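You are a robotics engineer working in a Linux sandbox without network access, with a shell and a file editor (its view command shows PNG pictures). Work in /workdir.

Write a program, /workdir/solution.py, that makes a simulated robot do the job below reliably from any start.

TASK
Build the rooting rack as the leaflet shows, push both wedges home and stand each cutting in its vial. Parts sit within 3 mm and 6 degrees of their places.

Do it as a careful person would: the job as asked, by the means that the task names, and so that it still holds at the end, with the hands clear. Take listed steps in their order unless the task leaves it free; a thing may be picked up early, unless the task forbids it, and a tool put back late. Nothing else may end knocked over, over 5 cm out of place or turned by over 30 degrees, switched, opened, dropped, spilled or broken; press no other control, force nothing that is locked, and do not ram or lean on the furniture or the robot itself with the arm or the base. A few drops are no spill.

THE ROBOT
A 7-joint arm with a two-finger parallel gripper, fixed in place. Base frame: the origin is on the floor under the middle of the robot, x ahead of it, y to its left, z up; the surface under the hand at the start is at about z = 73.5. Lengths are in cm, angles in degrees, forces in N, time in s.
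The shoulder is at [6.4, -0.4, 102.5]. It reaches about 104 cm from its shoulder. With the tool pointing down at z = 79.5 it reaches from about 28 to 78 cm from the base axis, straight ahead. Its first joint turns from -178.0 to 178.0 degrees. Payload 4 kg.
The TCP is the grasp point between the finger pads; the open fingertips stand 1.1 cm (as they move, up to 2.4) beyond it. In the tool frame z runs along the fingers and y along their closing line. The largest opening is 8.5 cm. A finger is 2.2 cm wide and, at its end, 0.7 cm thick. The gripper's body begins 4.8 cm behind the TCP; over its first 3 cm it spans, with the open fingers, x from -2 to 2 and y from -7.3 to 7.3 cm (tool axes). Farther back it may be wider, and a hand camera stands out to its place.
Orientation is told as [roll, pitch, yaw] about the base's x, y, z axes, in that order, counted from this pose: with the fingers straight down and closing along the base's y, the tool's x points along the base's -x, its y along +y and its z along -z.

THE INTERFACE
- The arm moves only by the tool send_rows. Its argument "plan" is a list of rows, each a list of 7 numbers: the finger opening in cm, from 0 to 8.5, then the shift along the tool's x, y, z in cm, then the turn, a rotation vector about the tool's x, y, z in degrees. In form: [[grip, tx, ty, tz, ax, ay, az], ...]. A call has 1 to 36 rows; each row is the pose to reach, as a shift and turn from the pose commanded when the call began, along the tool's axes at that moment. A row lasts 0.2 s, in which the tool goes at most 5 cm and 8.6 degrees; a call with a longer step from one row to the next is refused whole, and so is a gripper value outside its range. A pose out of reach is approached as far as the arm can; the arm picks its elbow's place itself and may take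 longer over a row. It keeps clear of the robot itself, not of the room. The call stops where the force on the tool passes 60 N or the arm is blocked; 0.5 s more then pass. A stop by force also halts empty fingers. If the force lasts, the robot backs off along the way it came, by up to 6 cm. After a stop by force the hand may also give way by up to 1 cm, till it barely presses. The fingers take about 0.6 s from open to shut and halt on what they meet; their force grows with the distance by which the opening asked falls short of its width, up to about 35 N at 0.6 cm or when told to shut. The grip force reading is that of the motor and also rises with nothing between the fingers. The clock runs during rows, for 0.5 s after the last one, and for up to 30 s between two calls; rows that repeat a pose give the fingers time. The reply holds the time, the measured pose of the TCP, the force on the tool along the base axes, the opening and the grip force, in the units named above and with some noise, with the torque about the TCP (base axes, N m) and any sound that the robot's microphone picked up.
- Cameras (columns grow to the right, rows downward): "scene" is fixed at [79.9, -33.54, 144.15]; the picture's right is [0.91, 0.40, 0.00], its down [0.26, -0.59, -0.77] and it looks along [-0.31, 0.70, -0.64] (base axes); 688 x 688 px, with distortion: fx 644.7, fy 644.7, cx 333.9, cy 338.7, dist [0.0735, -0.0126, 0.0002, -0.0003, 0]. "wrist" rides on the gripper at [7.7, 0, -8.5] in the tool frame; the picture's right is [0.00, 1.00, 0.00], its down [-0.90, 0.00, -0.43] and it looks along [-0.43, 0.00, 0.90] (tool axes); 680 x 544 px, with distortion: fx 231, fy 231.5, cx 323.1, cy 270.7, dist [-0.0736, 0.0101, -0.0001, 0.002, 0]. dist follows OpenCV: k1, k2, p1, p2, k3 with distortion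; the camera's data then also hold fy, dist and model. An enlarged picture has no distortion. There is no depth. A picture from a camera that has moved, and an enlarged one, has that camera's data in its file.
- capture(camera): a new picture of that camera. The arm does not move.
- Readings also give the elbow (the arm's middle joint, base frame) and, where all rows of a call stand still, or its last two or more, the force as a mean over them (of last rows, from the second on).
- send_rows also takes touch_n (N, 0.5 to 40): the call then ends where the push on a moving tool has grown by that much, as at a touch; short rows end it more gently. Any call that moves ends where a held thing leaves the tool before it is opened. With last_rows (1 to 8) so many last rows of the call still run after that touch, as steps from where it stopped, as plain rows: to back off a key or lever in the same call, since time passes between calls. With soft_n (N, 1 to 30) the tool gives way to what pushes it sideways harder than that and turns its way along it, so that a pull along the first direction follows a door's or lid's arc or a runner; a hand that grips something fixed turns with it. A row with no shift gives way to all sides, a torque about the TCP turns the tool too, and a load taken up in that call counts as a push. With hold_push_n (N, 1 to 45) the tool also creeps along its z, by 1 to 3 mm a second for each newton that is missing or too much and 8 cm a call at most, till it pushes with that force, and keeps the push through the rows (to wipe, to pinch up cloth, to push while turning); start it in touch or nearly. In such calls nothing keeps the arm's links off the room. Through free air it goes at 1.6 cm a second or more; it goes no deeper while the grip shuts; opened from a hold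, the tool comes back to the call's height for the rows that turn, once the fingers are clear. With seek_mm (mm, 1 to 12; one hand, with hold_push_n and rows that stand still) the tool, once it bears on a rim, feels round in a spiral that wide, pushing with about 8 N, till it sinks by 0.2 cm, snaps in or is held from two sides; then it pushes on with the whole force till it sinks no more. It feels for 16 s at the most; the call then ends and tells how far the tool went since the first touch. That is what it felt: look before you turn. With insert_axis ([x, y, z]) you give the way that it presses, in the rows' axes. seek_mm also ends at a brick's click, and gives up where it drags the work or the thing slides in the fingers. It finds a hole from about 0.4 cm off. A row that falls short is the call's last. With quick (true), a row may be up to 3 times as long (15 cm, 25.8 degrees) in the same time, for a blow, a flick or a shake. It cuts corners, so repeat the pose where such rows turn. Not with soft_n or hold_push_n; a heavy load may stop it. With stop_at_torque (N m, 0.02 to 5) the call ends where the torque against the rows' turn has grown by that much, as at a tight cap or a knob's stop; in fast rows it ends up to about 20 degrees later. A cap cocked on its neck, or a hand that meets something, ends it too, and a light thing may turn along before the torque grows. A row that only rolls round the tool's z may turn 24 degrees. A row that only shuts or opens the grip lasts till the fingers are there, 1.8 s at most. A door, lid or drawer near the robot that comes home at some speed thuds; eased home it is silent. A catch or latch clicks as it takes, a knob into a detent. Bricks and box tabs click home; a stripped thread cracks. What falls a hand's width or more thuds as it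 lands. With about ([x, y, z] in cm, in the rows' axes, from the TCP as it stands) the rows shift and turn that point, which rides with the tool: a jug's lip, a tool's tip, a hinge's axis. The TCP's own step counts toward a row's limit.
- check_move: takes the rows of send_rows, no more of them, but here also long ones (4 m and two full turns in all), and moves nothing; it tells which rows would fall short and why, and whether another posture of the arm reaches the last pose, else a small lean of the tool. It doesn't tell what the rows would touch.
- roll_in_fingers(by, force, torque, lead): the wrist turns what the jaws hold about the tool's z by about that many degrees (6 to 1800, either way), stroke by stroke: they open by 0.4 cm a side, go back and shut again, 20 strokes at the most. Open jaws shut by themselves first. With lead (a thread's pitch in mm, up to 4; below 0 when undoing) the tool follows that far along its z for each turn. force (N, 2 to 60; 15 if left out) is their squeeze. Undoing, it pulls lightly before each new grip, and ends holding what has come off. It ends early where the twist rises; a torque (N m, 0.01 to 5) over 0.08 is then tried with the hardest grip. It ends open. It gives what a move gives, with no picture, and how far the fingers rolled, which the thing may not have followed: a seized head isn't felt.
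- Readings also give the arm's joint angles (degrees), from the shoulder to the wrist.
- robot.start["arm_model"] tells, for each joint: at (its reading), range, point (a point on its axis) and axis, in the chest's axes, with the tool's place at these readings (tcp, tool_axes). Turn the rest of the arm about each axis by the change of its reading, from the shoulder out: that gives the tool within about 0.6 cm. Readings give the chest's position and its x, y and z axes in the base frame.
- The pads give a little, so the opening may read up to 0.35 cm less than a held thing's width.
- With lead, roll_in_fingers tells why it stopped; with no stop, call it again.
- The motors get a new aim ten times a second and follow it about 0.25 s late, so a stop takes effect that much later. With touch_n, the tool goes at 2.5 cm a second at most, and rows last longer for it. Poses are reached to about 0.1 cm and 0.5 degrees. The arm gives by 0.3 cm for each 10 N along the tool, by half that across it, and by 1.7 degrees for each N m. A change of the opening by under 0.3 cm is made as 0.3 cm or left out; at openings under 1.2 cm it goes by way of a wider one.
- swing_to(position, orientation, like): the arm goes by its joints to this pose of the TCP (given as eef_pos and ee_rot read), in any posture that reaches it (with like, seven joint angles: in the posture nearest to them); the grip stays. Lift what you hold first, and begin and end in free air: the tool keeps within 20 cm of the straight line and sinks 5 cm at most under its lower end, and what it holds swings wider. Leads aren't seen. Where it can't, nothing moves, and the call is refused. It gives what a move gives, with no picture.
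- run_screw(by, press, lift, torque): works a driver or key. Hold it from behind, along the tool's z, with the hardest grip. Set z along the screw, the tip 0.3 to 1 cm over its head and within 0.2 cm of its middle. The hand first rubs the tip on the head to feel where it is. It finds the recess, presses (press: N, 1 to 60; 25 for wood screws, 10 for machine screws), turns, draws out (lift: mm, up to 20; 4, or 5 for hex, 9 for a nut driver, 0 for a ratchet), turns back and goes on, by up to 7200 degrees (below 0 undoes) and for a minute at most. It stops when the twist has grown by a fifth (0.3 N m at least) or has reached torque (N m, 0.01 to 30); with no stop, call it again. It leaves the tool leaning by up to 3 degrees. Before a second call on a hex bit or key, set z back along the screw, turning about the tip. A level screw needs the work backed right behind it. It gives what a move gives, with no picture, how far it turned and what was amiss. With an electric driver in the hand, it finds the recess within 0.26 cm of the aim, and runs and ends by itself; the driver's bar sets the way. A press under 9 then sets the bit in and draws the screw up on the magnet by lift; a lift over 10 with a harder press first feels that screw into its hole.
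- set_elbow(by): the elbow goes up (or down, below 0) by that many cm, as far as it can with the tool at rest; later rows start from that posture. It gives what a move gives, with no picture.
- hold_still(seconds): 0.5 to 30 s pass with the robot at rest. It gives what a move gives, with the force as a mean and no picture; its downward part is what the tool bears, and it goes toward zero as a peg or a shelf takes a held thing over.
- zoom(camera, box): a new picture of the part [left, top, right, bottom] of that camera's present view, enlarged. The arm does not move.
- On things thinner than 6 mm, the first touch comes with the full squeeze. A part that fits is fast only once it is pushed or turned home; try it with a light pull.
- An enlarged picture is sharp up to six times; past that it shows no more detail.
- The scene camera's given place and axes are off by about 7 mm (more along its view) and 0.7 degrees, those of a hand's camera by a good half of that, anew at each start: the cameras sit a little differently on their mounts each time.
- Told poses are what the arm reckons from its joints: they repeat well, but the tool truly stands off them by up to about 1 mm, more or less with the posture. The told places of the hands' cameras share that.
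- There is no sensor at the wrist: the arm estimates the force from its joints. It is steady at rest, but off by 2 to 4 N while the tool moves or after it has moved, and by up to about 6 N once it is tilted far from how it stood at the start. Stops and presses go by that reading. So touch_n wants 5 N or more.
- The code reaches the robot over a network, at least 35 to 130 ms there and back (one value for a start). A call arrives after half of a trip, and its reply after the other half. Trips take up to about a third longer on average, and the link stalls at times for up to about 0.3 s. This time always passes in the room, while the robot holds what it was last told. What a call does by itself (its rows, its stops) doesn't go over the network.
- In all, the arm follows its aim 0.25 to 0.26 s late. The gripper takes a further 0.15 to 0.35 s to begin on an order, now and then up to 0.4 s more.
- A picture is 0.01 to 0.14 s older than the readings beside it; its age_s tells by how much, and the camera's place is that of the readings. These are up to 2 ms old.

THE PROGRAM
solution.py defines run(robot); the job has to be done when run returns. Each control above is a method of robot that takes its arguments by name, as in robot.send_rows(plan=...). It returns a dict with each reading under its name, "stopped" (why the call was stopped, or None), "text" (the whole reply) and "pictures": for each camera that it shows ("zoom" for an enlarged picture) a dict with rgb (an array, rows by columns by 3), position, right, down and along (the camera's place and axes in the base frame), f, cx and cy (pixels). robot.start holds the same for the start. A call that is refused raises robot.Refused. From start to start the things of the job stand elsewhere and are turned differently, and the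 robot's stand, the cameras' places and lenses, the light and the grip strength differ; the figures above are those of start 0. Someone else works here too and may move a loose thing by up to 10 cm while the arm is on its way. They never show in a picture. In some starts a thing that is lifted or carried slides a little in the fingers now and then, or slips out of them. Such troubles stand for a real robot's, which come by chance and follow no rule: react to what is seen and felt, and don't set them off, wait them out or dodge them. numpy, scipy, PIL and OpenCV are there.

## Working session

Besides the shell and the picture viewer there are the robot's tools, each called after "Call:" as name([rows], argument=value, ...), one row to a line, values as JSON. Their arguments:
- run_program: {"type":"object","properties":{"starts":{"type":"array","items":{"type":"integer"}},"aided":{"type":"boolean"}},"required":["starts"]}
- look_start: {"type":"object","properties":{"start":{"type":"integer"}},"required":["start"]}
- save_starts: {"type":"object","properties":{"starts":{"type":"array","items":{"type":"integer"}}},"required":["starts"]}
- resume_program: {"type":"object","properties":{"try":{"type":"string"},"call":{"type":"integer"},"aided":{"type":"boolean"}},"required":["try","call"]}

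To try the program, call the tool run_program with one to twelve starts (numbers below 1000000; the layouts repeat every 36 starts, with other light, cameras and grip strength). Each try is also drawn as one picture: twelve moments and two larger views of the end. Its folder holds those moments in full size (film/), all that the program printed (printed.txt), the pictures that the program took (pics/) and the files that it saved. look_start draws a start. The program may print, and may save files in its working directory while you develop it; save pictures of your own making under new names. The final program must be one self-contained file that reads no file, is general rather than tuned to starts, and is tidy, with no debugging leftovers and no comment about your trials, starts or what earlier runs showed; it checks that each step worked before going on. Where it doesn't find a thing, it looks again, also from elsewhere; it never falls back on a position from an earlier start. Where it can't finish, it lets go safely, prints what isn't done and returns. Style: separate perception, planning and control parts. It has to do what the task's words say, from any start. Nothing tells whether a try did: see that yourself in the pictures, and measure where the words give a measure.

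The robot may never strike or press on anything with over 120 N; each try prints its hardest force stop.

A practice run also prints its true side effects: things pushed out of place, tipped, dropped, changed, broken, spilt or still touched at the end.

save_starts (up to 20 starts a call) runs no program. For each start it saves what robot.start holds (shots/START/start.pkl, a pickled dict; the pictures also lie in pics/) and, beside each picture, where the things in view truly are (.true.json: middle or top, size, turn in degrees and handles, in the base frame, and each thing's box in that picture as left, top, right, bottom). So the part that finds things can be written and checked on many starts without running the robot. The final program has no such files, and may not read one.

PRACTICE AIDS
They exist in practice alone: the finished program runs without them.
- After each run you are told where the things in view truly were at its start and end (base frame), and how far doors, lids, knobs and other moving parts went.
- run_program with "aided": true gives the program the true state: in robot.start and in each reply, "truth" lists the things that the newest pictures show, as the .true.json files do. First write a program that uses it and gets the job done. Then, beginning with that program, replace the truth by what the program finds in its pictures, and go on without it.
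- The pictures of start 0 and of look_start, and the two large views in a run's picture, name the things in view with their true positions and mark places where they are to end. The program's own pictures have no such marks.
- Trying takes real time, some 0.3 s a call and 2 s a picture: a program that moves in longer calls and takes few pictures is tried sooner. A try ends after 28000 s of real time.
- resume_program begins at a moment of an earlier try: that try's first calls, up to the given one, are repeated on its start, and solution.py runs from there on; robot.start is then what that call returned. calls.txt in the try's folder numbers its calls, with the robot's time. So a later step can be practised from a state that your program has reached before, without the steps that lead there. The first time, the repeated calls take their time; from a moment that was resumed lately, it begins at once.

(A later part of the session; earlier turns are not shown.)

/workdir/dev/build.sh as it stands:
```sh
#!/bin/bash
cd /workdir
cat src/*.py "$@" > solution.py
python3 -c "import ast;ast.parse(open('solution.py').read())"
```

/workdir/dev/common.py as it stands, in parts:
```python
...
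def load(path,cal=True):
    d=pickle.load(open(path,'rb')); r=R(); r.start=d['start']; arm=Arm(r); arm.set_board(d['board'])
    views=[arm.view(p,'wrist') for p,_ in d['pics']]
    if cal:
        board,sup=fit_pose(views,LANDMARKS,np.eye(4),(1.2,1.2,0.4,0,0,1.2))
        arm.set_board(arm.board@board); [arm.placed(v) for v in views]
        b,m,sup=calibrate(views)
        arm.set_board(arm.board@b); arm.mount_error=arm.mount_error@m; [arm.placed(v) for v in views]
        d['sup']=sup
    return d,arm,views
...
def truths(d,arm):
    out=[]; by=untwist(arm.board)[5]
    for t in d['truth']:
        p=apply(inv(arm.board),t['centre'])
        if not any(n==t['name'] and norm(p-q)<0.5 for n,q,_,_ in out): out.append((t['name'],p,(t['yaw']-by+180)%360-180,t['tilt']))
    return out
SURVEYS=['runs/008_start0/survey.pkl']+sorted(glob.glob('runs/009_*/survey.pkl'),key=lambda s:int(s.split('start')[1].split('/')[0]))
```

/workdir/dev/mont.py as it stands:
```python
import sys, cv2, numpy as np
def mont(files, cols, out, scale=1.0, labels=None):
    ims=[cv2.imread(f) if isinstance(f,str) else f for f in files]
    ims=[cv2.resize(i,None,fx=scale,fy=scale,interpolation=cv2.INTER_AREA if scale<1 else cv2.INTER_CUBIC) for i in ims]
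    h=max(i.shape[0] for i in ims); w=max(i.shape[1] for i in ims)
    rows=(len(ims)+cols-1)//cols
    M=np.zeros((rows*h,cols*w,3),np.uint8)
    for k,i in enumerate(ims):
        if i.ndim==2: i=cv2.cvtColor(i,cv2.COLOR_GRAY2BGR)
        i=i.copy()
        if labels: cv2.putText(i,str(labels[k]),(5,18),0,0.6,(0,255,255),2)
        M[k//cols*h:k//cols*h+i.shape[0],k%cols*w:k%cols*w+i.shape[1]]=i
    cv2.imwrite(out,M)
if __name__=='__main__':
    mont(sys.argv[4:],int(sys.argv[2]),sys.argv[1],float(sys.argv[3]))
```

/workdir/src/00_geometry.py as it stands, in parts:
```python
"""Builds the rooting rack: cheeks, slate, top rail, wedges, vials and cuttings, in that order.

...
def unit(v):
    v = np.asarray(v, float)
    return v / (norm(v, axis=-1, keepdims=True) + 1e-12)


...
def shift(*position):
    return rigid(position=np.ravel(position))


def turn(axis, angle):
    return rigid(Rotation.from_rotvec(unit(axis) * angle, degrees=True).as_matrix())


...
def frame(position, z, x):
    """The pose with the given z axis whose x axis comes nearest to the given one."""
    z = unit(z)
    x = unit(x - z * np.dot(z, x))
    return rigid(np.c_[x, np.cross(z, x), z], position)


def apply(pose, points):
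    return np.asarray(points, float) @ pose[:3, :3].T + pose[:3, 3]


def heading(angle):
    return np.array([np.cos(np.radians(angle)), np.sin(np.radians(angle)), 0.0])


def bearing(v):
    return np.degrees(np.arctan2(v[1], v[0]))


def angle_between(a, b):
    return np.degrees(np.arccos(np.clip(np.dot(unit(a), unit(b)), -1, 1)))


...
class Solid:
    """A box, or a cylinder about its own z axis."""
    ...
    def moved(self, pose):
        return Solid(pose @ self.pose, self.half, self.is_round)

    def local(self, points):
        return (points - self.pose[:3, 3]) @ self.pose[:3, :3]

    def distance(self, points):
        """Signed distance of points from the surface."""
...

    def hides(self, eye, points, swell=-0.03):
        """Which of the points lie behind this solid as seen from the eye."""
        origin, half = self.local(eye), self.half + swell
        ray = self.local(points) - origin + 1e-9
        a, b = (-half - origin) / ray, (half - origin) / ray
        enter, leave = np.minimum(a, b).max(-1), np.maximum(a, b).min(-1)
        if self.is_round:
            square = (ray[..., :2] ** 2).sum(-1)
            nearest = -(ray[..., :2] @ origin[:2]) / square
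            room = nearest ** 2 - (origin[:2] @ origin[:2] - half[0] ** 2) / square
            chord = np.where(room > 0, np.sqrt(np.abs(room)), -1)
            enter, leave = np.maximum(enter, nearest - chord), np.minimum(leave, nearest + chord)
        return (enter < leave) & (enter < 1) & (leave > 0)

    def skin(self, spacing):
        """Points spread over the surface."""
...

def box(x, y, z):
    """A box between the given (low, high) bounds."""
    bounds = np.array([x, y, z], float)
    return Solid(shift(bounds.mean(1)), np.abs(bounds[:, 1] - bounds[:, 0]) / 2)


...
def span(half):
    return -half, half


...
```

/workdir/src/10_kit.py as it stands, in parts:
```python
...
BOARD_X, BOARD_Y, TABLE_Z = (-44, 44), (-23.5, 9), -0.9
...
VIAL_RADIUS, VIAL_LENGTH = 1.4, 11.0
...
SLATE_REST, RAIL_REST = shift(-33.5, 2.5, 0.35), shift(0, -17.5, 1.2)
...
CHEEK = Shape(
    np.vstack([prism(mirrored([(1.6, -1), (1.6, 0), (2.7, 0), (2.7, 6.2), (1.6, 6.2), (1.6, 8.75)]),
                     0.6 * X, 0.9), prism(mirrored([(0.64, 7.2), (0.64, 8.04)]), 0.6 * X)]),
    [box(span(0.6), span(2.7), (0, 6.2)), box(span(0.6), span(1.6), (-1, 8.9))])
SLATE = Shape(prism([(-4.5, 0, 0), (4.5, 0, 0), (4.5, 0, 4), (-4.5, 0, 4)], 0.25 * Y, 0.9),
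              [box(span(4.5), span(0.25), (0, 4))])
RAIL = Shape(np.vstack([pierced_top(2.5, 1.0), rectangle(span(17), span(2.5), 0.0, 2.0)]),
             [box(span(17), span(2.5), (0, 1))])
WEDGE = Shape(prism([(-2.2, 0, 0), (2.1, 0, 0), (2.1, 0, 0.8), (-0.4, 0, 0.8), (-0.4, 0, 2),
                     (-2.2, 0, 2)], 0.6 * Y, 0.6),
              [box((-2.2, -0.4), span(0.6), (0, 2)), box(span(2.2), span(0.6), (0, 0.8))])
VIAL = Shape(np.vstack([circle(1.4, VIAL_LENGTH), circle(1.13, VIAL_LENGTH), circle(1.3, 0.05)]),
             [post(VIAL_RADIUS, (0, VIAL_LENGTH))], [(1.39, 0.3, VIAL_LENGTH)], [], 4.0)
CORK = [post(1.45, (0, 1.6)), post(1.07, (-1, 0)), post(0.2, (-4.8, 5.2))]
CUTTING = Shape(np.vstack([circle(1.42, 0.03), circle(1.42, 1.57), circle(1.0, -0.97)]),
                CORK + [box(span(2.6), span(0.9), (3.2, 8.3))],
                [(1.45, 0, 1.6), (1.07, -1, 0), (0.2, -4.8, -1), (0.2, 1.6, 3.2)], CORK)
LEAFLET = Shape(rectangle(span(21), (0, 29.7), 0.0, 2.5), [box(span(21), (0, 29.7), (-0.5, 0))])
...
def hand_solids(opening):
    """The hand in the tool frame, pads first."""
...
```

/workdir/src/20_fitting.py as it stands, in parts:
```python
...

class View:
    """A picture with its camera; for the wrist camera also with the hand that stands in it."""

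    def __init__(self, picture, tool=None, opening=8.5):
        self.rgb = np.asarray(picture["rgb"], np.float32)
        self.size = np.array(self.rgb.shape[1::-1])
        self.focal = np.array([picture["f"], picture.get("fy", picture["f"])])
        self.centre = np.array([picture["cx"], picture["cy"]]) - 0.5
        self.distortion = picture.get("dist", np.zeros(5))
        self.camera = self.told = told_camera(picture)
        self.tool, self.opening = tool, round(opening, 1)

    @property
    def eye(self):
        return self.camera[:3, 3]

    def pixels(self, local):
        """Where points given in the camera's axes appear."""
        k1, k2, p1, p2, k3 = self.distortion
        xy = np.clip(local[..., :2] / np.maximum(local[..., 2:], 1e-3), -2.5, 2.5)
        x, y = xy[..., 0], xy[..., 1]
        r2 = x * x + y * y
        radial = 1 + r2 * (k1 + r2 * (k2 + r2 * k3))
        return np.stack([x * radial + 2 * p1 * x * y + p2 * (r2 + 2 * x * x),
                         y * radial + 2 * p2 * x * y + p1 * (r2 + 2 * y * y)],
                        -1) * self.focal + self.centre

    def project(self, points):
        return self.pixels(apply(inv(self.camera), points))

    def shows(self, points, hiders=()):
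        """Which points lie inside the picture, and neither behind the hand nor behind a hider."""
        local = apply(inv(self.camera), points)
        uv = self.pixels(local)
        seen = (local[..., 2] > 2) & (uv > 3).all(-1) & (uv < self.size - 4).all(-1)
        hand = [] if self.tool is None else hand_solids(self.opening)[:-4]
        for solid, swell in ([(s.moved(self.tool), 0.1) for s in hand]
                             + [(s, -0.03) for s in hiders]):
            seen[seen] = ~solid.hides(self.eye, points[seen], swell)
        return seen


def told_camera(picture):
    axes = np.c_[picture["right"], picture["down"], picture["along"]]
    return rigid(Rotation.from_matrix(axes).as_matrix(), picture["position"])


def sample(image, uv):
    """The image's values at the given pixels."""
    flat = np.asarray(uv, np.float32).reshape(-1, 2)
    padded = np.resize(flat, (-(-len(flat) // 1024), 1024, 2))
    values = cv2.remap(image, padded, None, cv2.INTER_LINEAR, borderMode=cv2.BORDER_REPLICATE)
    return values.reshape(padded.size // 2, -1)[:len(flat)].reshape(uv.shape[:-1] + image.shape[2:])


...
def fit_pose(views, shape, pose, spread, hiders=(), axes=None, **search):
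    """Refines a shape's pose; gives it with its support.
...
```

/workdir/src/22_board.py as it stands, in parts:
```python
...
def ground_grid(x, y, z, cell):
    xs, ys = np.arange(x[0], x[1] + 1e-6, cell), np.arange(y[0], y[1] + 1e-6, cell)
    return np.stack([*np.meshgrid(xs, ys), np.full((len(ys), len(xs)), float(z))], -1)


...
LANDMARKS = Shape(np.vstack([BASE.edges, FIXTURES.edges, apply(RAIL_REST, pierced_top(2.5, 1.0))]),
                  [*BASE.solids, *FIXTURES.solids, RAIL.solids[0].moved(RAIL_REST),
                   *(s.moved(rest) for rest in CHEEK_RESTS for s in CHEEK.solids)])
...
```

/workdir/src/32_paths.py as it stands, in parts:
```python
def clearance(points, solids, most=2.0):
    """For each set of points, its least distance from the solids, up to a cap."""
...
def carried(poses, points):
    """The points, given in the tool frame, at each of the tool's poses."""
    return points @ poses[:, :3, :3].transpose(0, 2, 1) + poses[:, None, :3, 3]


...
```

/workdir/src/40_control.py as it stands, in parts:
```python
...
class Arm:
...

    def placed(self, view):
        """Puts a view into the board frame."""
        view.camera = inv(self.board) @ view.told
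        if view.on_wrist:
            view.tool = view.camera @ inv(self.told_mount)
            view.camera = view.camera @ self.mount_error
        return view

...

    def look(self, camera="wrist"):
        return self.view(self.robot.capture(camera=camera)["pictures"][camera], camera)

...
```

View /workdir/view/a.png

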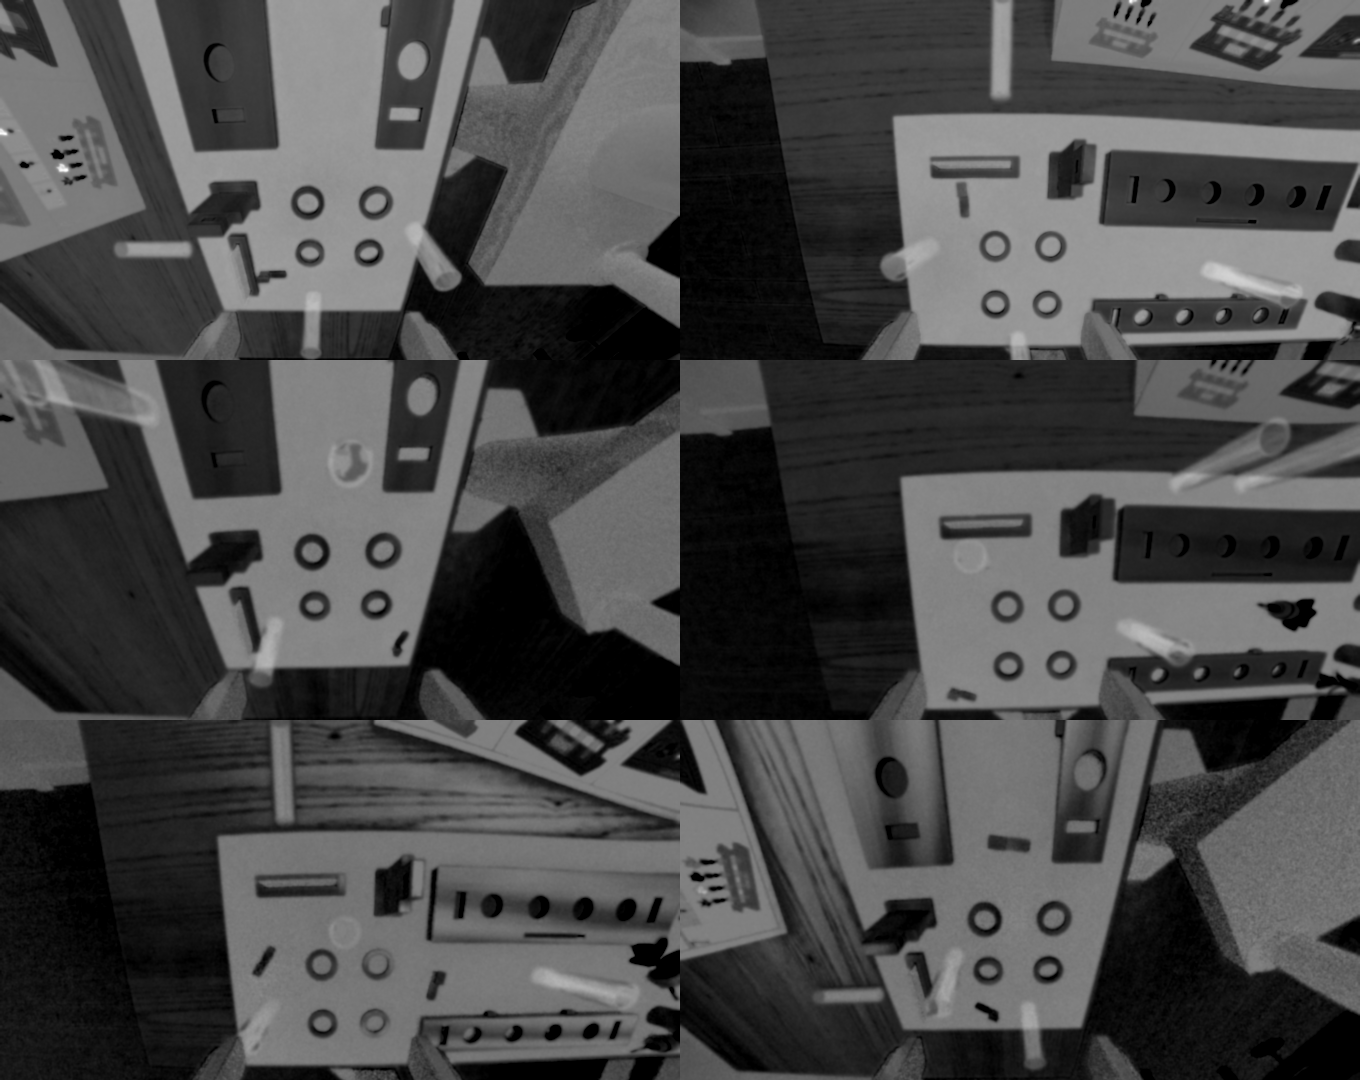

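```bash
cd /workdir; python3 - <<'EOF'
p='src/20_fitting.py'; s=open(p).read()
a=s.index('class View:'); b=s.index('def told_camera')
s=s[:a]+'''class View:
    """A picture with its camera; for the wrist camera also with the hand that stands in it."""

    def __init__(self, picture, on_wrist, opening):
        self.rgb = np.asarray(picture["rgb"], np.float32)
        self.size = np.array(self.rgb.shape[1::-1])
        self.focal = np.array([picture["f"], picture.get("fy", picture["f"])])
        self.centre = np.array([picture["cx"], picture["cy"]]) - 0.5
        self.distortion = picture.get("dist", np.zeros(5))
        self.told, self.on_wrist, self.opening = told_camera(picture), on_wrist, round(opening, 1)
        self.camera, self.tool, self.behind_hand = self.told, None, None

    def locate(self, board, told_mount, mount_error):
        """Puts the view into the board frame."""
        self.camera = inv(board) @ self.told
        self.behind_hand = np.zeros(self.rgb.shape[:2], np.uint8)
        if self.on_wrist:
            self.tool, self.camera = self.camera @ inv(told_mount), self.camera @ mount_error
            for solid in hand_solids(self.opening)[:-4]:
                local = apply(inv(told_mount @ mount_error), solid.swollen(0.1).skin(1.5))
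                if (local[:, 2] > 1).any():
                    hull = cv2.convexHull(np.int32(self.pixels(local[local[:, 2] > 1])))
                    cv2.fillConvexPoly(self.behind_hand, hull, 1)
        return self

    @property
    def eye(self):
        return self.camera[:3, 3]

    def pixels(self, local):
        """Where points given in the camera's axes appear."""
        k1, k2, p1, p2, k3 = self.distortion
        xy = np.clip(local[..., :2] / np.maximum(local[..., 2:], 1e-3), -2.5, 2.5)
        x, y = xy[..., 0], xy[..., 1]
        r2 = x * x + y * y
        radial = 1 + r2 * (k1 + r2 * (k2 + r2 * k3))
        return np.stack([x * radial + 2 * p1 * x * y + p2 * (r2 + 2 * x * x),
                         y * radial + 2 * p2 * x * y + p1 * (r2 + 2 * y * y)],
                        -1) * self.focal + self.centre

    def project(self, points):
        return self.pixels(apply(inv(self.camera), points))

    def shows(self, points, hiders=()):
        """Which points lie inside the picture, and neither behind the hand nor behind a hider."""
        local = apply(inv(self.camera), points)
        uv = self.pixels(local)
        seen = ((local[..., 2] > 2) & (uv > 3).all(-1) & (uv < self.size - 4).all(-1)
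                & (sample(self.behind_hand, uv) == 0))
        for solid in hiders:
            seen[seen] = ~solid.hides(self.eye, points[seen])
        return seen


'''+s[b:]
open(p,'w').write(s)

p='src/00_geometry.py'; s=open(p).read()
s=s.replace('''    def local(self, points):''','''    def swollen(self, by):
        return Solid(self.pose, self.half + by, self.is_round)

    def local(self, points):''')
s=s.replace("def hides(self, eye, points, swell=-0.03):","def hides(self, eye, points):").replace("self.half + swell","self.half - 0.03")
s=s.replace('''def box(x, y, z):''','''def moved(solids, pose):
    return [solid.moved(pose) for solid in solids]


def distance_from(solids, points):
    return np.min([solid.distance(points) for solid in solids], 0)


def box(x, y, z):''')
open(p,'w').write(s)

p='src/40_control.py'; s=open(p).read()
a=s.index('    def placed('); b=s.index('    def look(')
s=s[:a]+'''    def locate(self, view):
        return view.locate(self.board, self.told_mount, self.mount_error)

    def view(self, picture, camera):
        return self.locate(View(picture, camera == "wrist", self.width))

'''+s[b:]
open(p,'w').write(s)
s=open('dev/common.py').read().replace('arm.placed','arm.locate'); open('dev/common.py','w').write(s)
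EOF
cat > src/12_kinds.py <<'EOF'
@dataclass(eq=False)
class Kind:
    """A sort of part: its shape, its colours, and the ways in which it comes to rest."""
    name: str
    shape: Shape
    colours: list       # (colour, the solids of that colour)
    rests: list         # poses on level ground, up to a shift and a turn about the vertical
    slack: tuple        # how far its true pose strays from such a rest: height, tilt
    turns: int = 1      # so many turns about its own z axis look alike; 0 for any


def lying(axis, angle, height):
    return shift(0, 0, height) @ turn(axis, angle)


LEAF_FAN = [box(span(2.2), span(0.9), (3.2, 6.0)), box(span(1.2), span(0.9), (6.0, 7.8))]
CHEEKS = Kind("cheek", CHEEK, [("wood", CHEEK.solids)], [lying(Y, 90, 0.6)], (0.2, 4), 2)
SLATES = Kind("slate", SLATE, [("slate", [SLATE.solids[0].swollen(0.2)])],
              [lying(X, -90, 0.25), lying(X, 90, 0.25)], (0.2, 4))
RAILS = Kind("top rail", RAIL, [("wood", RAIL.solids)], [np.eye(4)], (0.8, 3), 2)
WEDGES = Kind("wedge", WEDGE, [("walnut", WEDGE.solids)],
              [np.eye(4), lying(X, 90, 0.6), lying(X, -90, 0.6)], (0, 0))
VIALS = Kind("vial", VIAL, [("glass", VIAL.solids)], [np.eye(4), lying(X, 90, VIAL_RADIUS)],
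             (0, 0), 0)
CUTTINGS = {colour: Kind(f"{colour} cutting", CUTTING, [(colour, LEAF_FAN), ("wood", CORK[:2])],
                         [lying(X, 96, 1.55)], (0.4, 8), 0)
            for colour in ("purple", "green", "red", "yellow")}
LEAFLETS = Kind("leaflet", LEAFLET, [("paper", LEAFLET.solids)], [turn(X, 62)], (0.2, 2))


@dataclass(eq=False)
class Part:
    kind: Kind
    pose: np.ndarray = None     # None while its whereabouts are unknown
    fitted: bool = False        # whether it is in its place in the rack

    @property
    def solids(self):
        return [] if self.pose is None else moved(self.kind.shape.solids, self.pose)

    @property
    def hiders(self):
        return [] if self.pose is None else moved(self.kind.shape.opaque, self.pose)

    @property
    def middle(self):
        return apply(self.pose, self.kind.shape.skin.mean(0))


EOF
cat > src/24_finding.py <<'EOF'
# ==================================================================================================
# Perception: finding loose parts
# ==================================================================================================

# Ranges of log(green / red), log(blue / green) and log(brightness), all relative to the board.
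PALETTE = {"purple": ((-0.8, -0.08), (0.24, 2), (-2, 1)),
           "green": ((0.22, 2), (-2, -0.12), (-2, 1)),
           "red": ((-3, -0.58), (-0.2, 1), (-2, 1)),
           "yellow": ((-0.16, 0.12), (-3, -0.42), (-1, 1)),
           "wood": ((-0.42, -0.14), (-0.6, -0.13), (-0.8, 1)),
           "walnut": ((-0.45, -0.12), (-0.17, 0.12), (-2, -0.12)),
           "slate": ((-0.14, 0.04), (0.06, 0.26), (-2, -0.2)),
           "paper": ((-0.15, -0.02), (-0.04, 0.2), (0.05, 1))}
LEVELS, CELL = (0.4, 1.0, 1.6, 4.0, 7.0, 10.0), 0.4


def board_colour(views):
    ground = ground_grid(BOARD_X, BOARD_Y, 0, 1.5).reshape(-1, 3)
    return np.median(np.vstack([sample(view.rgb, view.project(ground))[
        view.shows(ground, LANDMARKS.solids)] for view in views]), 0)


def colour_map(view, colour, reference):
    """How much each pixel is of the colour, from 0 to 1."""
    light = np.log((cv2.GaussianBlur(view.rgb, (0, 0), 0.7) + 4) / (reference + 4), dtype=np.float32)
    hues = light[..., 1] - light[..., 0], light[..., 2] - light[..., 1], light.max(2)
    if colour == "glass":  # a streak that is greener than what lies behind it
        behind = cv2.morphologyEx(hues[0], cv2.MORPH_OPEN, np.ones((41, 41)))
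        return np.clip((hues[0] - behind - 0.03) / 0.05, 0, 1) * (hues[0] < 0.3) * (hues[1] > -0.2)
    inside = [np.minimum(hue - low, high - hue) for hue, (low, high) in zip(hues, PALETTE[colour])]
    return np.clip(0.5 + np.min(inside, 0) / 0.06, 0, 1)


def ground_height(points):
    return np.where(box(BOARD_X, BOARD_Y, span(99)).distance(points) < 0, 0.0, TABLE_Z)


class Finder:
    """Finds parts in several views: their colours vote for places, their edges settle the pose."""

    def __init__(self, views, reference):
        self.views, self.reference = views, reference
        self.ground = ground_grid((-56, 56), (-30, 30), 0, CELL)
        self.ground[..., 2] = ground_height(self.ground)
        self.maps, self.sights, self.layers = {}, {}, {}

    def layer(self, colour, level):
        """For each place at a height over the ground, the share of views that show the colour."""
        points = self.ground + level * Z
        if colour not in self.maps:
            self.maps[colour] = [colour_map(view, colour, self.reference) for view in self.views]
        if level not in self.sights:
            self.sights[level] = [
                (view.project(points), view.shows(points) * unit(view.eye - points)[..., 2])
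                for view in self.views]
        if (colour, level) not in self.layers:
            pixels, weights = zip(*self.sights[level])
            votes = sum(weight * sample(image, uv)
                        for image, uv, weight in zip(self.maps[colour], pixels, weights))
            self.layers[colour, level] = np.float32(votes / (sum(weights) + 0.2))
        return self.layers[colour, level]

    def votes(self, kind, rest, taken):
        """How well the colours agree with the kind resting like this, at each place."""
        reach = CELL * np.ceil((np.abs(apply(rest, kind.shape.skin)[:, :2]).max() + 1.5) / CELL)
        patch, total = ground_grid(span(reach), span(reach), 0, CELL), 0
        for colour, solids in kind.colours:
            depth = np.stack([distance_from(moved(solids, rest), patch + z * Z) for z in LEVELS])
            inside = depth < 0
            around = (depth > 0.4) & (depth < 1.2) & inside.any((1, 2), keepdims=True)
            kernels = inside / inside.sum() - 0.8 * around / around.sum()
            for level, kernel in zip(LEVELS, np.float32(kernels)):
                if kernel.any():
                    total += cv2.filter2D(self.layer(colour, level) * ~taken(level), -1, kernel)
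        return total / len(kind.colours)

    def guesses(self, kind, solids, count):
        """The poses with most votes, in room that the solids leave free."""
        @lru_cache
        def taken(level):
            points = (self.ground + level * Z).reshape(-1, 1, 3)
            return clearance(points, solids, 0.3).reshape(self.ground.shape[:2]) < 0.2

        found = []
        for rest in kind.rests:
            whole = 360 if not kind.turns == 0 == round(angle_between(rest[:3, 2], Z)) else 1
            for yaw in range(0, whole, 12):
                votes = self.votes(kind, turn(Z, yaw) @ rest, taken)
                at = np.unravel_index(np.argmax(votes), votes.shape)
                found.append((votes[at], shift(self.ground[at]) @ turn(Z, yaw) @ rest))
        found.sort(key=lambda guess: -guess[0])
        return [guess for guess in found[:count] if guess[0] > max(0.06, 0.6 * found[0][0])]

    def find(self, kind, solids, hiders, count=12):
        """The likeliest pose of one more part of the kind, and how sure that is."""
        best = None, 0.0
        for votes, pose in self.guesses(kind, solids, count):
            pose, support = settle_pose(self.views, kind, pose, 0.35, 6, hiders)
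            if support * np.sqrt(votes) > best[1]:
                best = pose, support * np.sqrt(votes)
        return best


def settle_pose(views, kind, pose, reach, yaw, hiders):
    """Fits a resting part that is expected within a reach and a yaw of the given pose."""
    (height, tilt), axis = kind.slack, pose[:3, 2]
    upright = abs(axis[2]) > 0.9
    axes = frame(apply(pose, kind.shape.skin.mean(0)), Z, pose[:3, 0] if upright else axis)
    spread = np.array([reach, reach, height, tilt, tilt, yaw], float)
    if kind.turns == 0:
        spread[5 if upright else 3] = 0
    return fit_pose(views, kind.shape, pose, spread, hiders, axes, guesses=40)


EOF
cat > dev/t_find.py <<'EOF'
from common import *
NAMES={'purple':'trade','green':'pothos','red':'coleus','yellow':'philo'}
for i in (map(int,sys.argv[1:]) if sys.argv[1:] else range(len(SURVEYS))):
    d,arm,views=load(SURVEYS[i]); T=truths(d,arm); t0=time.time()
    F=Finder(views,board_colour(views)); solids=LANDMARKS.solids+moved(SLATE.solids,SLATE_REST); hiders=list(solids); out=[]
    for kind in [*CUTTINGS.values(),*[WEDGES]*3,*[VIALS]*5]:
        pose,sure=F.find(kind,solids,hiders)
        if pose is None: out.append(f'{kind.name[:3]}:none'); continue
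        part=Part(kind,pose); solids=solids+part.solids; hiders=hiders+part.hiders
        key=NAMES.get(kind.name.split()[0],kind.name); c=apply(pose,{'wedge':(0,0,1),'vial':(0,0,5.5)}.get(kind.name,(0,0,1.75)))
        n,p,yaw,tilt=min([t for t in T if key in t[0]],key=lambda t:norm(t[1]-c))
        dy=(bearing(pose[:3,0])-yaw+180)%360-180 if kind.name=='wedge' else angle_between(pose[:3,2],np.sin(np.radians(tilt))*heading(yaw-90)+np.cos(np.radians(tilt))*Z)
        out.append(f'{kind.name[:3]}:{sure:.2f}/{norm(p-c):.1f}/{dy:.0f}')
    print(SURVEYS[i].split('_')[1][5:7],' '.join(out),round(time.time()-t0),flush=True)
EOF
dev/build.sh; dev/py dev/t_find.py
```

```text
0/ pur:0.56/0.1/1 gre:0.58/0.1/0 red:0.40/12.2/162 yel:0.21/58.1/108 wed:0.62/0.1/-0 wed:0.66/0.1/0 wed:0.15/60.6/-99 via:0.54/0.1/1 via:0.51/0.2/0 via:0.33/55.2/90 via:0.29/41.3/90 via:0.29/30.2/90 11
1/ pur:0.51/0.2/153 gre:0.52/0.2/1 red:0.55/0.1/1 yel:0.68/0.1/3 wed:0.65/0.1/-0 wed:0.18/40.3/-166 wed:0.13/40.4/-175 via:0.59/0.1/180 via:0.55/0.1/0 via:0.48/0.1/0 via:0.46/28.6/90 via:0.35/2.5/0 10
2/ pur:0.32/0.5/3 gre:0.47/0.3/3 red:0.46/0.2/5 yel:0.38/0.6/23 wed:0.67/0.1/-0 wed:0.66/0.1/-0 wed:0.18/53.7/-36 via:0.43/44.2/90 via:0.27/41.5/90 via:0.34/33.7/90 via:0.27/23.2/90 via:0.28/29.6/90 11
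3/ pur:0.51/0.2/3 gre:0.48/0.1/1 red:0.57/0.1/1 yel:0.43/0.3/2 wed:0.61/0.1/-1 wed:0.54/0.1/1 wed:0.18/20.4/34 via:0.29/17.5/90 via:0.26/25.2/90 via:0.25/30.5/90 via:0.26/20.1/90 via:0.26/12.7/90 11
5/ pur:0.51/0.1/0 gre:0.60/0.1/1 red:0.47/0.1/5 yel:0.47/0.1/4 wed:0.74/0.1/0 wed:0.52/0.1/1 wed:0.20/18.2/-102 via:0.51/0.1/0 via:0.42/36.6/90 via:0.37/29.2/90 via:0.36/10.5/90 via:0.36/20.0/90 10
6/ pur:0.57/0.1/1 gre:0.43/18.1/100 red:0.54/0.2/1 yel:0.36/18.5/110 wed:0.68/0.1/-0 wed:0.68/0.1/-0 wed:0.22/33.2/-0 via:0.29/16.0/90 via:0.29/14.4/90 via:0.28/13.8/90 via:0.27/11.8/90 via:0.25/20.9/90 10
8/ pur:0.50/0.1/5 gre:0.43/0.2/156 red:0.52/0.2/0 yel:0.51/0.3/4 wed:0.71/0.1/0 wed:0.61/0.1/1 wed:0.32/4.1/-173 via:0.42/0.1/0 via:0.41/31.5/90 via:0.36/27.1/90 via:0.32/14.8/90 via:0.32/10.6/90 11
12 pur:0.61/0.2/1 gre:0.59/0.2/2 red:0.56/0.2/1 yel:0.64/0.1/2 wed:0.67/0.1/-0 wed:0.63/0.2/0 wed:0.25/37.9/2 via:0.50/0.2/0 via:0.47/38.0/90 via:0.35/33.7/90 via:0.33/22.4/90 via:0.35/12.8/90 10
14 pur:0.51/0.3/2 gre:0.43/25.5/143 red:0.34/13.6/119 yel:0.20/44.6/151 wed:0.55/0.1/0 wed:0.54/0.1/-1 wed:0.15/18.1/-54 via:0.37/0.1/0 via:0.36/42.9/90 via:0.32/39.5/90 via:0.33/29.5/90 via:0.41/31.9/90 11
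15 pur:0.52/0.2/1 gre:0.51/0.1/156 red:0.48/0.3/14 yel:0.48/0.1/1 wed:0.75/0.1/1 wed:0.71/0.1/0 wed:0.17/16.8/44 via:0.51/0.1/179 via:0.50/0.1/0 via:0.44/38.2/93 via:0.33/33.3/90 via:0.30/20.9/90 11
19 pur:0.57/0.1/1 gre:0.67/0.1/1 red:0.55/0.2/5 yel:0.54/0.2/2 wed:0.65/0.1/-0 wed:0.56/0.2/1 wed:0.21/48.9/-35 via:0.55/0.1/0 via:0.49/34.9/90 via:0.37/3.1/0 via:0.32/34.6/90 via:0.31/23.1/90 10
22 pur:0.53/0.1/1 gre:0.49/0.2/1 red:0.56/0.1/0 yel:0.39/0.2/1 wed:0.40/0.6/-1 wed:0.55/0.0/-0 wed:0.33/0.9/-177 via:0.50/0.1/0 via:0.47/0.3/0 via:0.36/1.4/0 via:0.29/25.0/90 via:0.34/36.5/90 10
24 pur:0.47/0.3/1 gre:0.56/0.2/4 red:0.52/0.2/2 yel:0.51/0.1/1 wed:0.62/0.1/-1 wed:0.61/0.1/1 wed:0.17/23.1/-35 via:0.49/0.2/179 via:0.48/0.1/0 via:0.42/25.7/90 via:0.36/26.7/76 via:0.38/16.3/76 10
```

```bash
cd /workdir; cat > /tmp/t.py <<'EOF'
from common import *
ims=[];lab=[]
for i in (0,8):
    d,arm,views=load(SURVEYS[i]); F=Finder(views,board_colour(views))
    for c,l in (('red',1.0),('yellow',1.0),('green',1.0),('wood',1.6),('glass',1.6),('glass',7.0)):
        ims.append((F.layer(c,l)[::-1]*255).astype(np.uint8)); lab.append(f'{i} {c} {l}')
mont(ims,3,'view/a.png',1.8,lab)
EOF
dev/py /tmp/t.py
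```

```text
(no output)
```

View /workdir/view/a.png

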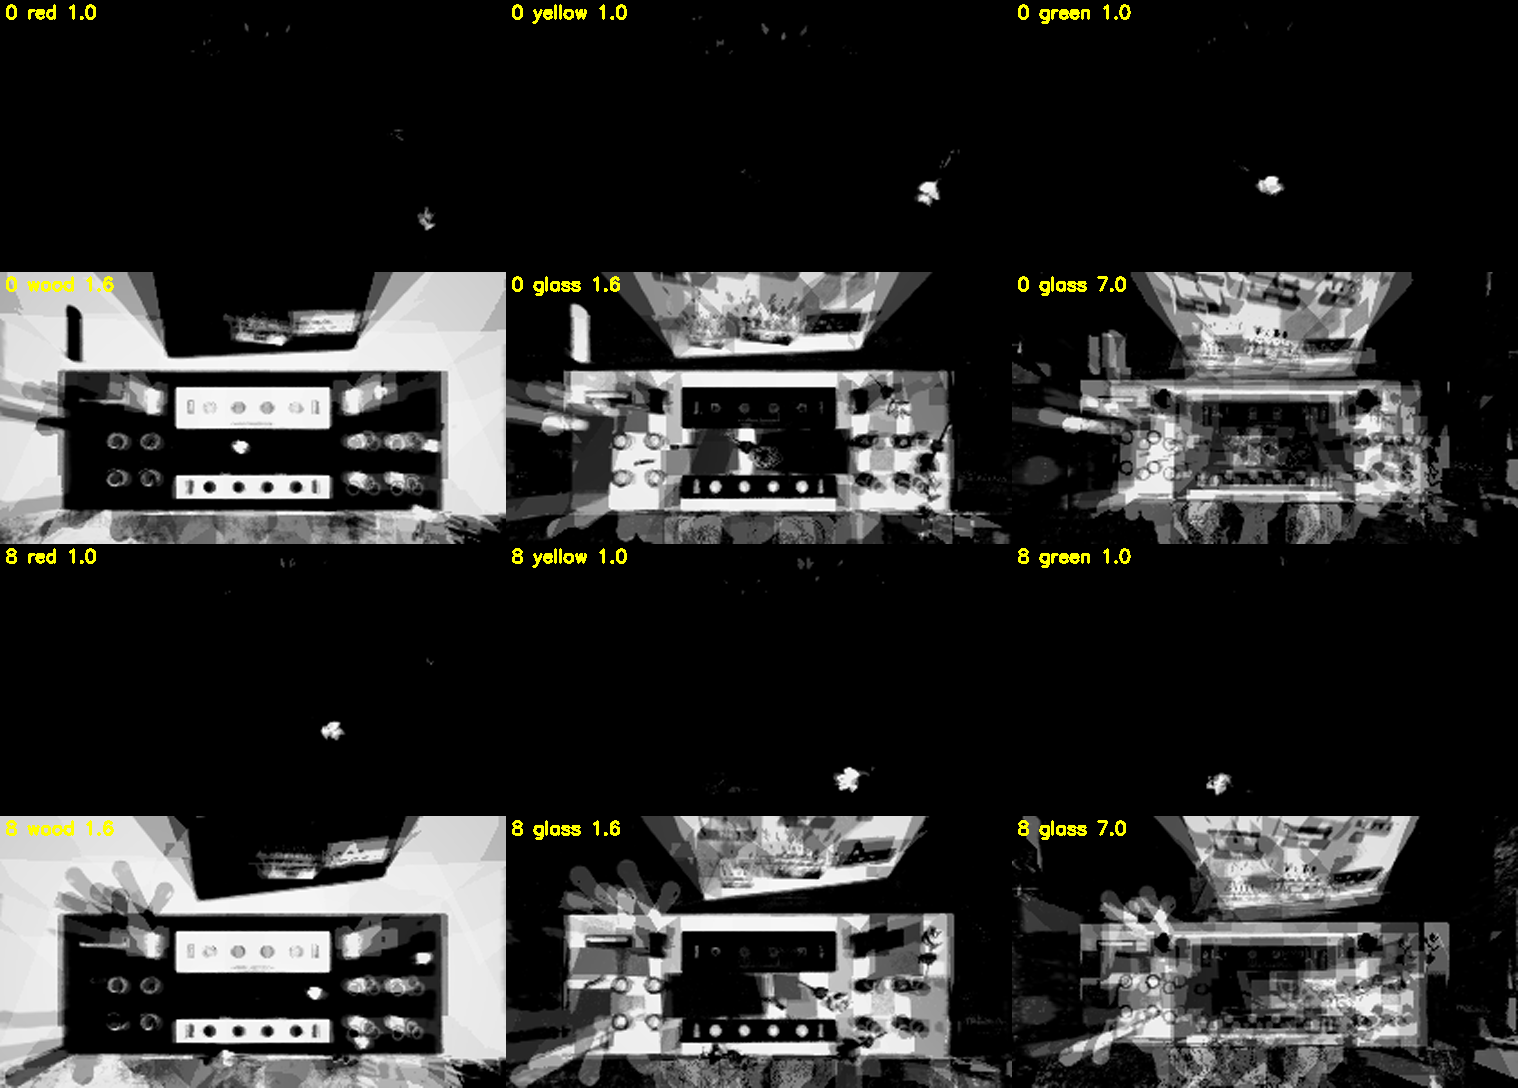

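```bash
cd /workdir; python3 - <<'EOF'
p='src/20_fitting.py'; s=open(p).read()
a=s.index('        self.behind_hand = np.zeros'); b=s.index('    @property\n    def eye')
s=s[:a]+'''        hand = []
        if self.on_wrist:
            self.tool, self.camera = self.camera @ inv(told_mount), self.camera @ mount_error
            hand = moved(hand_solids(self.opening)[:-4], self.tool)
        self.behind_hand = self.silhouette([solid.swollen(0.1) for solid in hand])
        return self

    def silhouette(self, solids):
        mask = np.zeros(self.rgb.shape[:2], np.uint8)
        for solid in solids:
            local = apply(inv(self.camera), solid.skin(1.5))
            local = local[local[:, 2] > 1]
            if len(local):
                cv2.fillConvexPoly(mask, cv2.convexHull(np.int32(np.rint(self.pixels(local)))), 1)
        return mask

'''+s[b:]
open(p,'w').write(s)
p='src/24_finding.py'; s=open(p).read()
s=s.replace('''        return np.clip((hues[0] - behind - 0.03)''','''        board = view.silhouette([box(BOARD_X, BOARD_Y, (-0.1, 0)).swollen(0.2)]) > 0
        behind[board] = np.maximum(behind[board], 0)
        return np.clip((hues[0] - behind - 0.03)''')
s=s.replace('(-3, -0.58)','(-3, -0.52)')
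a=s.index('        patch, total ='); b=s.index('    def guesses')
s=s[:a]+'''        patch, shares = ground_grid(span(reach), span(reach), 0, CELL), []
        for colour, solids in kind.colours:
            depth = np.stack([distance_from(moved(solids, rest), patch + z * Z) for z in LEVELS])
            inside = depth < 0
            around = (depth > 0.4) & (depth < 1.2) & inside.any((1, 2), keepdims=True)
            kernels = np.float32(inside / inside.sum() - 0.7 * around / around.sum())
            shares.append(sum(cv2.filter2D(self.layer(colour, z) * ~taken(z), -1, kernel)
                              for z, kernel in zip(LEVELS, kernels) if kernel.any()))
        return np.prod(np.maximum(shares, 0), 0) ** (1 / len(shares))

'''+s[b:]
a=s.index('        found = []\n'); b=s.index('        found.sort')
s=s[:a]+'''        found = []
        for rest in kind.rests:
            alike = kind.turns == 0 and rest[2, 2] > 0.9
            for yaw in [0] if alike else range(0, 360, 12):
                votes = self.votes(kind, turn(Z, yaw) @ rest, taken)
                for _ in range(4 if alike else 1):
                    at = np.unravel_index(np.argmax(votes), votes.shape)
                    found.append((votes[at], shift(self.ground[at]) @ turn(Z, yaw) @ rest))
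                    votes[norm(self.ground - self.ground[at], axis=2) < 1.2] = 0
'''+s[b:]
open(p,'w').write(s)
EOF
dev/build.sh; dev/py dev/t_find.py
```

```text
0/ pur:0.57/0.1/1 gre:0.58/0.1/0 red:0.40/0.1/3 yel:0.56/0.2/4 wed:0.62/0.1/-0 wed:0.67/0.1/0 wed:0.15/60.6/-99 via:0.55/0.1/1 via:0.52/0.2/0 via:0.49/0.1/0 via:0.39/53.1/90 via:0.38/0.1/0 11
1/ pur:0.51/0.2/153 gre:0.53/0.2/1 red:0.56/0.1/1 yel:0.68/0.1/3 wed:0.66/0.1/-0 wed:0.17/40.2/179 wed:0.15/40.8/147 via:0.58/0.1/180 via:0.55/0.1/0 via:0.52/0.1/0 via:0.48/0.1/0 via:0.39/28.6/90 10
2/ pur:0.40/0.1/1 gre:0.48/0.3/3 red:0.47/0.2/5 yel:0.37/0.5/22 wed:0.67/0.1/-0 wed:0.66/0.1/-0 wed:0.12/54.7/-60 via:0.47/0.3/0 via:0.43/0.1/0 via:0.38/44.2/90 via:0.34/2.1/0 via:0.31/0.1/0 11
3/ pur:0.51/0.2/3 gre:0.48/0.2/4 red:0.57/0.1/1 yel:0.47/0.2/6 wed:0.61/0.1/-1 wed:0.55/0.1/1 wed:0.23/1.2/-139 via:0.38/23.6/90 via:0.38/0.1/0 via:0.33/0.1/0 via:0.28/9.8/90 via:0.27/31.6/90 11
5/ pur:0.51/0.1/0 gre:0.60/0.1/1 red:0.49/0.1/6 yel:0.48/0.1/4 wed:0.75/0.1/0 wed:0.52/0.1/1 wed:0.21/18.5/-106 via:0.50/0.1/0 via:0.33/3.3/0 via:0.39/27.8/90 via:0.33/32.7/90 via:0.35/29.2/90 11
6/ pur:0.57/0.1/1 gre:0.33/0.4/16 red:0.56/0.2/1 yel:0.52/0.2/0 wed:0.68/0.1/-0 wed:0.68/0.1/-0 wed:0.20/36.6/-77 via:0.42/0.1/0 via:0.42/0.1/0 via:0.41/0.1/0 via:0.40/0.1/0 via:0.37/12.5/90 11
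8/ pur:0.51/0.1/5 gre:0.41/0.2/156 red:0.51/0.2/0 yel:0.52/0.3/4 wed:0.71/0.1/0 wed:0.62/0.1/1 wed:0.32/4.1/-173 via:0.43/0.1/0 via:0.41/0.1/0 via:0.39/0.1/0 via:0.38/0.1/0 via:0.37/29.5/90 12
12 pur:0.62/0.2/1 gre:0.59/0.2/2 red:0.56/0.2/1 yel:0.64/0.1/2 wed:0.67/0.1/-0 wed:0.63/0.2/0 wed:0.26/37.7/-12 via:0.52/0.2/0 via:0.50/0.1/0 via:0.48/0.1/0 via:0.45/0.1/0 via:0.36/38.9/90 10
14 pur:0.51/0.3/2 gre:0.42/0.1/4 red:0.56/0.1/0 yel:0.51/0.3/1 wed:0.55/0.1/0 wed:0.55/0.1/-1 wed:0.15/18.1/-54 via:0.42/0.3/0 via:0.40/0.1/0 via:0.38/0.1/0 via:0.38/48.4/90 via:0.37/0.1/0 10
15 pur:0.54/0.2/1 gre:0.49/0.1/156 red:0.46/0.3/14 yel:0.49/0.1/1 wed:0.76/0.1/1 wed:0.72/0.1/0 wed:0.15/17.0/-152 via:0.55/0.1/0 via:0.51/0.1/0 via:0.47/0.1/179 via:0.35/33.9/93 via:0.35/22.3/87 11
19 pur:0.57/0.1/1 gre:0.68/0.1/1 red:0.55/0.2/2 yel:0.55/0.2/2 wed:0.66/0.1/-0 wed:0.57/0.2/1 wed:0.22/48.9/-35 via:0.57/0.1/0 via:0.53/0.1/0 via:0.49/34.9/90 via:0.48/0.2/0 via:0.35/3.4/0 11
22 pur:0.54/0.1/1 gre:0.49/0.2/2 red:0.56/0.1/0 yel:0.40/0.2/0 wed:0.42/0.6/-1 wed:0.56/0.0/-0 wed:0.35/0.9/-178 via:0.52/0.1/0 via:0.50/0.3/0 via:0.41/0.0/0 via:0.38/1.3/0 via:0.36/51.4/90 11
24 pur:0.47/0.3/1 gre:0.60/0.1/3 red:0.53/0.2/2 yel:0.51/0.1/1 wed:0.63/0.1/-1 wed:0.61/0.1/1 wed:0.19/23.2/-35 via:0.51/0.1/0 via:0.49/0.2/179 via:0.39/0.1/0 via:0.36/0.1/0 via:0.35/26.9/104 11
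```

```bash
cd /workdir; cat > /tmp/t.py <<'EOF'
from common import *
ims=[]
for i in range(len(SURVEYS)):
    d,arm,views=load(SURVEYS[i]); T=truths(d,arm); t0=time.time(); ref=board_colour(views)
    maps=[colour_map(v,'wood',ref) for v in views]
    xs=np.linspace(-20,20,11); ys=np.linspace(1,13,5)
    def rim(m): return np.array([[x,-m,0] for x in xs]+[[s*(21+m),y,0] for s in (-1,1) for y in ys])
    poses=np.array([shift(x,y,TABLE_Z)@turn(Z,a)@turn(X,62) for x in np.arange(-20,20,1.) for y in np.arange(9,24,1.) for a in range(-30,31,3)])
    sc=0
    for v,m in zip(views,maps):
        pin,pout=carried(poses,rim(-.8)),carried(poses,rim(.9))
        ok=v.shows(pin)&v.shows(pout)
        sc=sc+((sample(m,v.project(pout))-sample(m,v.project(pin)))*ok).sum(1)
    P=poses[np.argmax(sc)]; t1=time.time()-t0
    P2,s=fit_pose(views,LEAFLET,P,(.6,.6,.3,2,1.5,1.5),axes=frame(P[:3,3],Z,P[:3,0]))
    print(i,round(sc.max()),P[:3,3],round(bearing(P[:3,0])),P2[:3,3],round(bearing(P2[:3,0]),1),round(angle_between(P2[:3,2],Z),1),round(s,2),apply(P2,(0,14.85,0)),[(t[1],round(t[2])) for t in T if t[0]=='leaflet'],round(t1,1))
    if i%3==0:
        g=apply(P2,ground_grid((-22,22),(-1,31),0,.08)[::-1]); v=max(views,key=lambda v:v.shows(g[::20,::20]).sum())
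        ims.append(sample(v.rgb,v.project(g)).astype(np.uint8)[...,::-1])
mont(ims,3,'view/a.png')
EOF
dev/py /tmp/t.py
```

```text
0 106 [ 2.  13.  -0.9] 3 [ 1.92 13.01 -0.37] 2.7 61.2 0.88 [ 1.58 20.15 12.65] [] 1.3
1 94 [-3.  15.  -0.9] -3 [-3.28 14.39 -0.33] -2.1 60.2 0.88 [-3.03 21.77 12.55] [(array([-2.97, 24.06, 12.47]), -2)] 1.3
2 108 [-1.  15.  -0.9] 3 [-0.76 15.12 -0.36] 2.7 61.0 0.88 [-1.11 22.31 12.63] [] 1.2
3 87 [ 6.  15.  -0.9] 0 [ 5.68 15.15 -0.29] -0.7 59.9 0.84 [ 5.73 22.59 12.56] [] 1.1
4 92 [-6.  16.  -0.9] -6 [-6.38 15.42 -0.34] -7.7 61.2 0.89 [-5.44 22.51 12.68] [] 1.2
5 70 [-6.  14.  -0.9] 3 [-6.05 13.59 -0.43] 2.0 60.7 0.88 [-6.33 20.85 12.52] [(array([-6.4 , 23.15, 12.45]), 2)] 1.1
6 100 [-4.  15.  -0.9] 3 [-3.89 14.97 -0.31] 4.7 60.2 0.88 [-4.54 22.32 12.57] [] 1.1
7 96 [ 0.  14.  -0.9] -9 [ 0.21 13.72 -0.33] -7.4 60.2 0.87 [ 1.16 21.05 12.55] [] 1.3
8 89 [ 9.  15.  -0.9] 9 [ 8.65 14.81 -0.27] 7.3 60.1 0.89 [ 7.72 22.15 12.61] [] 1.3
9 91 [-1.  16.  -0.9] -3 [-0.8  15.72 -0.34] -1.2 60.1 0.87 [-0.67 23.13 12.53] [] 1.2
10 89 [10.  14.  -0.9] 6 [10.   13.7  -0.33] 6.4 60.0 0.8 [ 9.14 21.08 12.53] [] 1.2
11 99 [ 4.  16.  -0.9] -3 [ 3.35 15.82 -0.25] -3.7 60.5 0.9 [ 3.8  23.13 12.67] [] 1.2
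12 59 [-4.  16.  -0.9] -12 [-4.2 16.  -0.3] -13.0 60.2 0.85 [-2.52 23.17 12.59] [] 1.2
```

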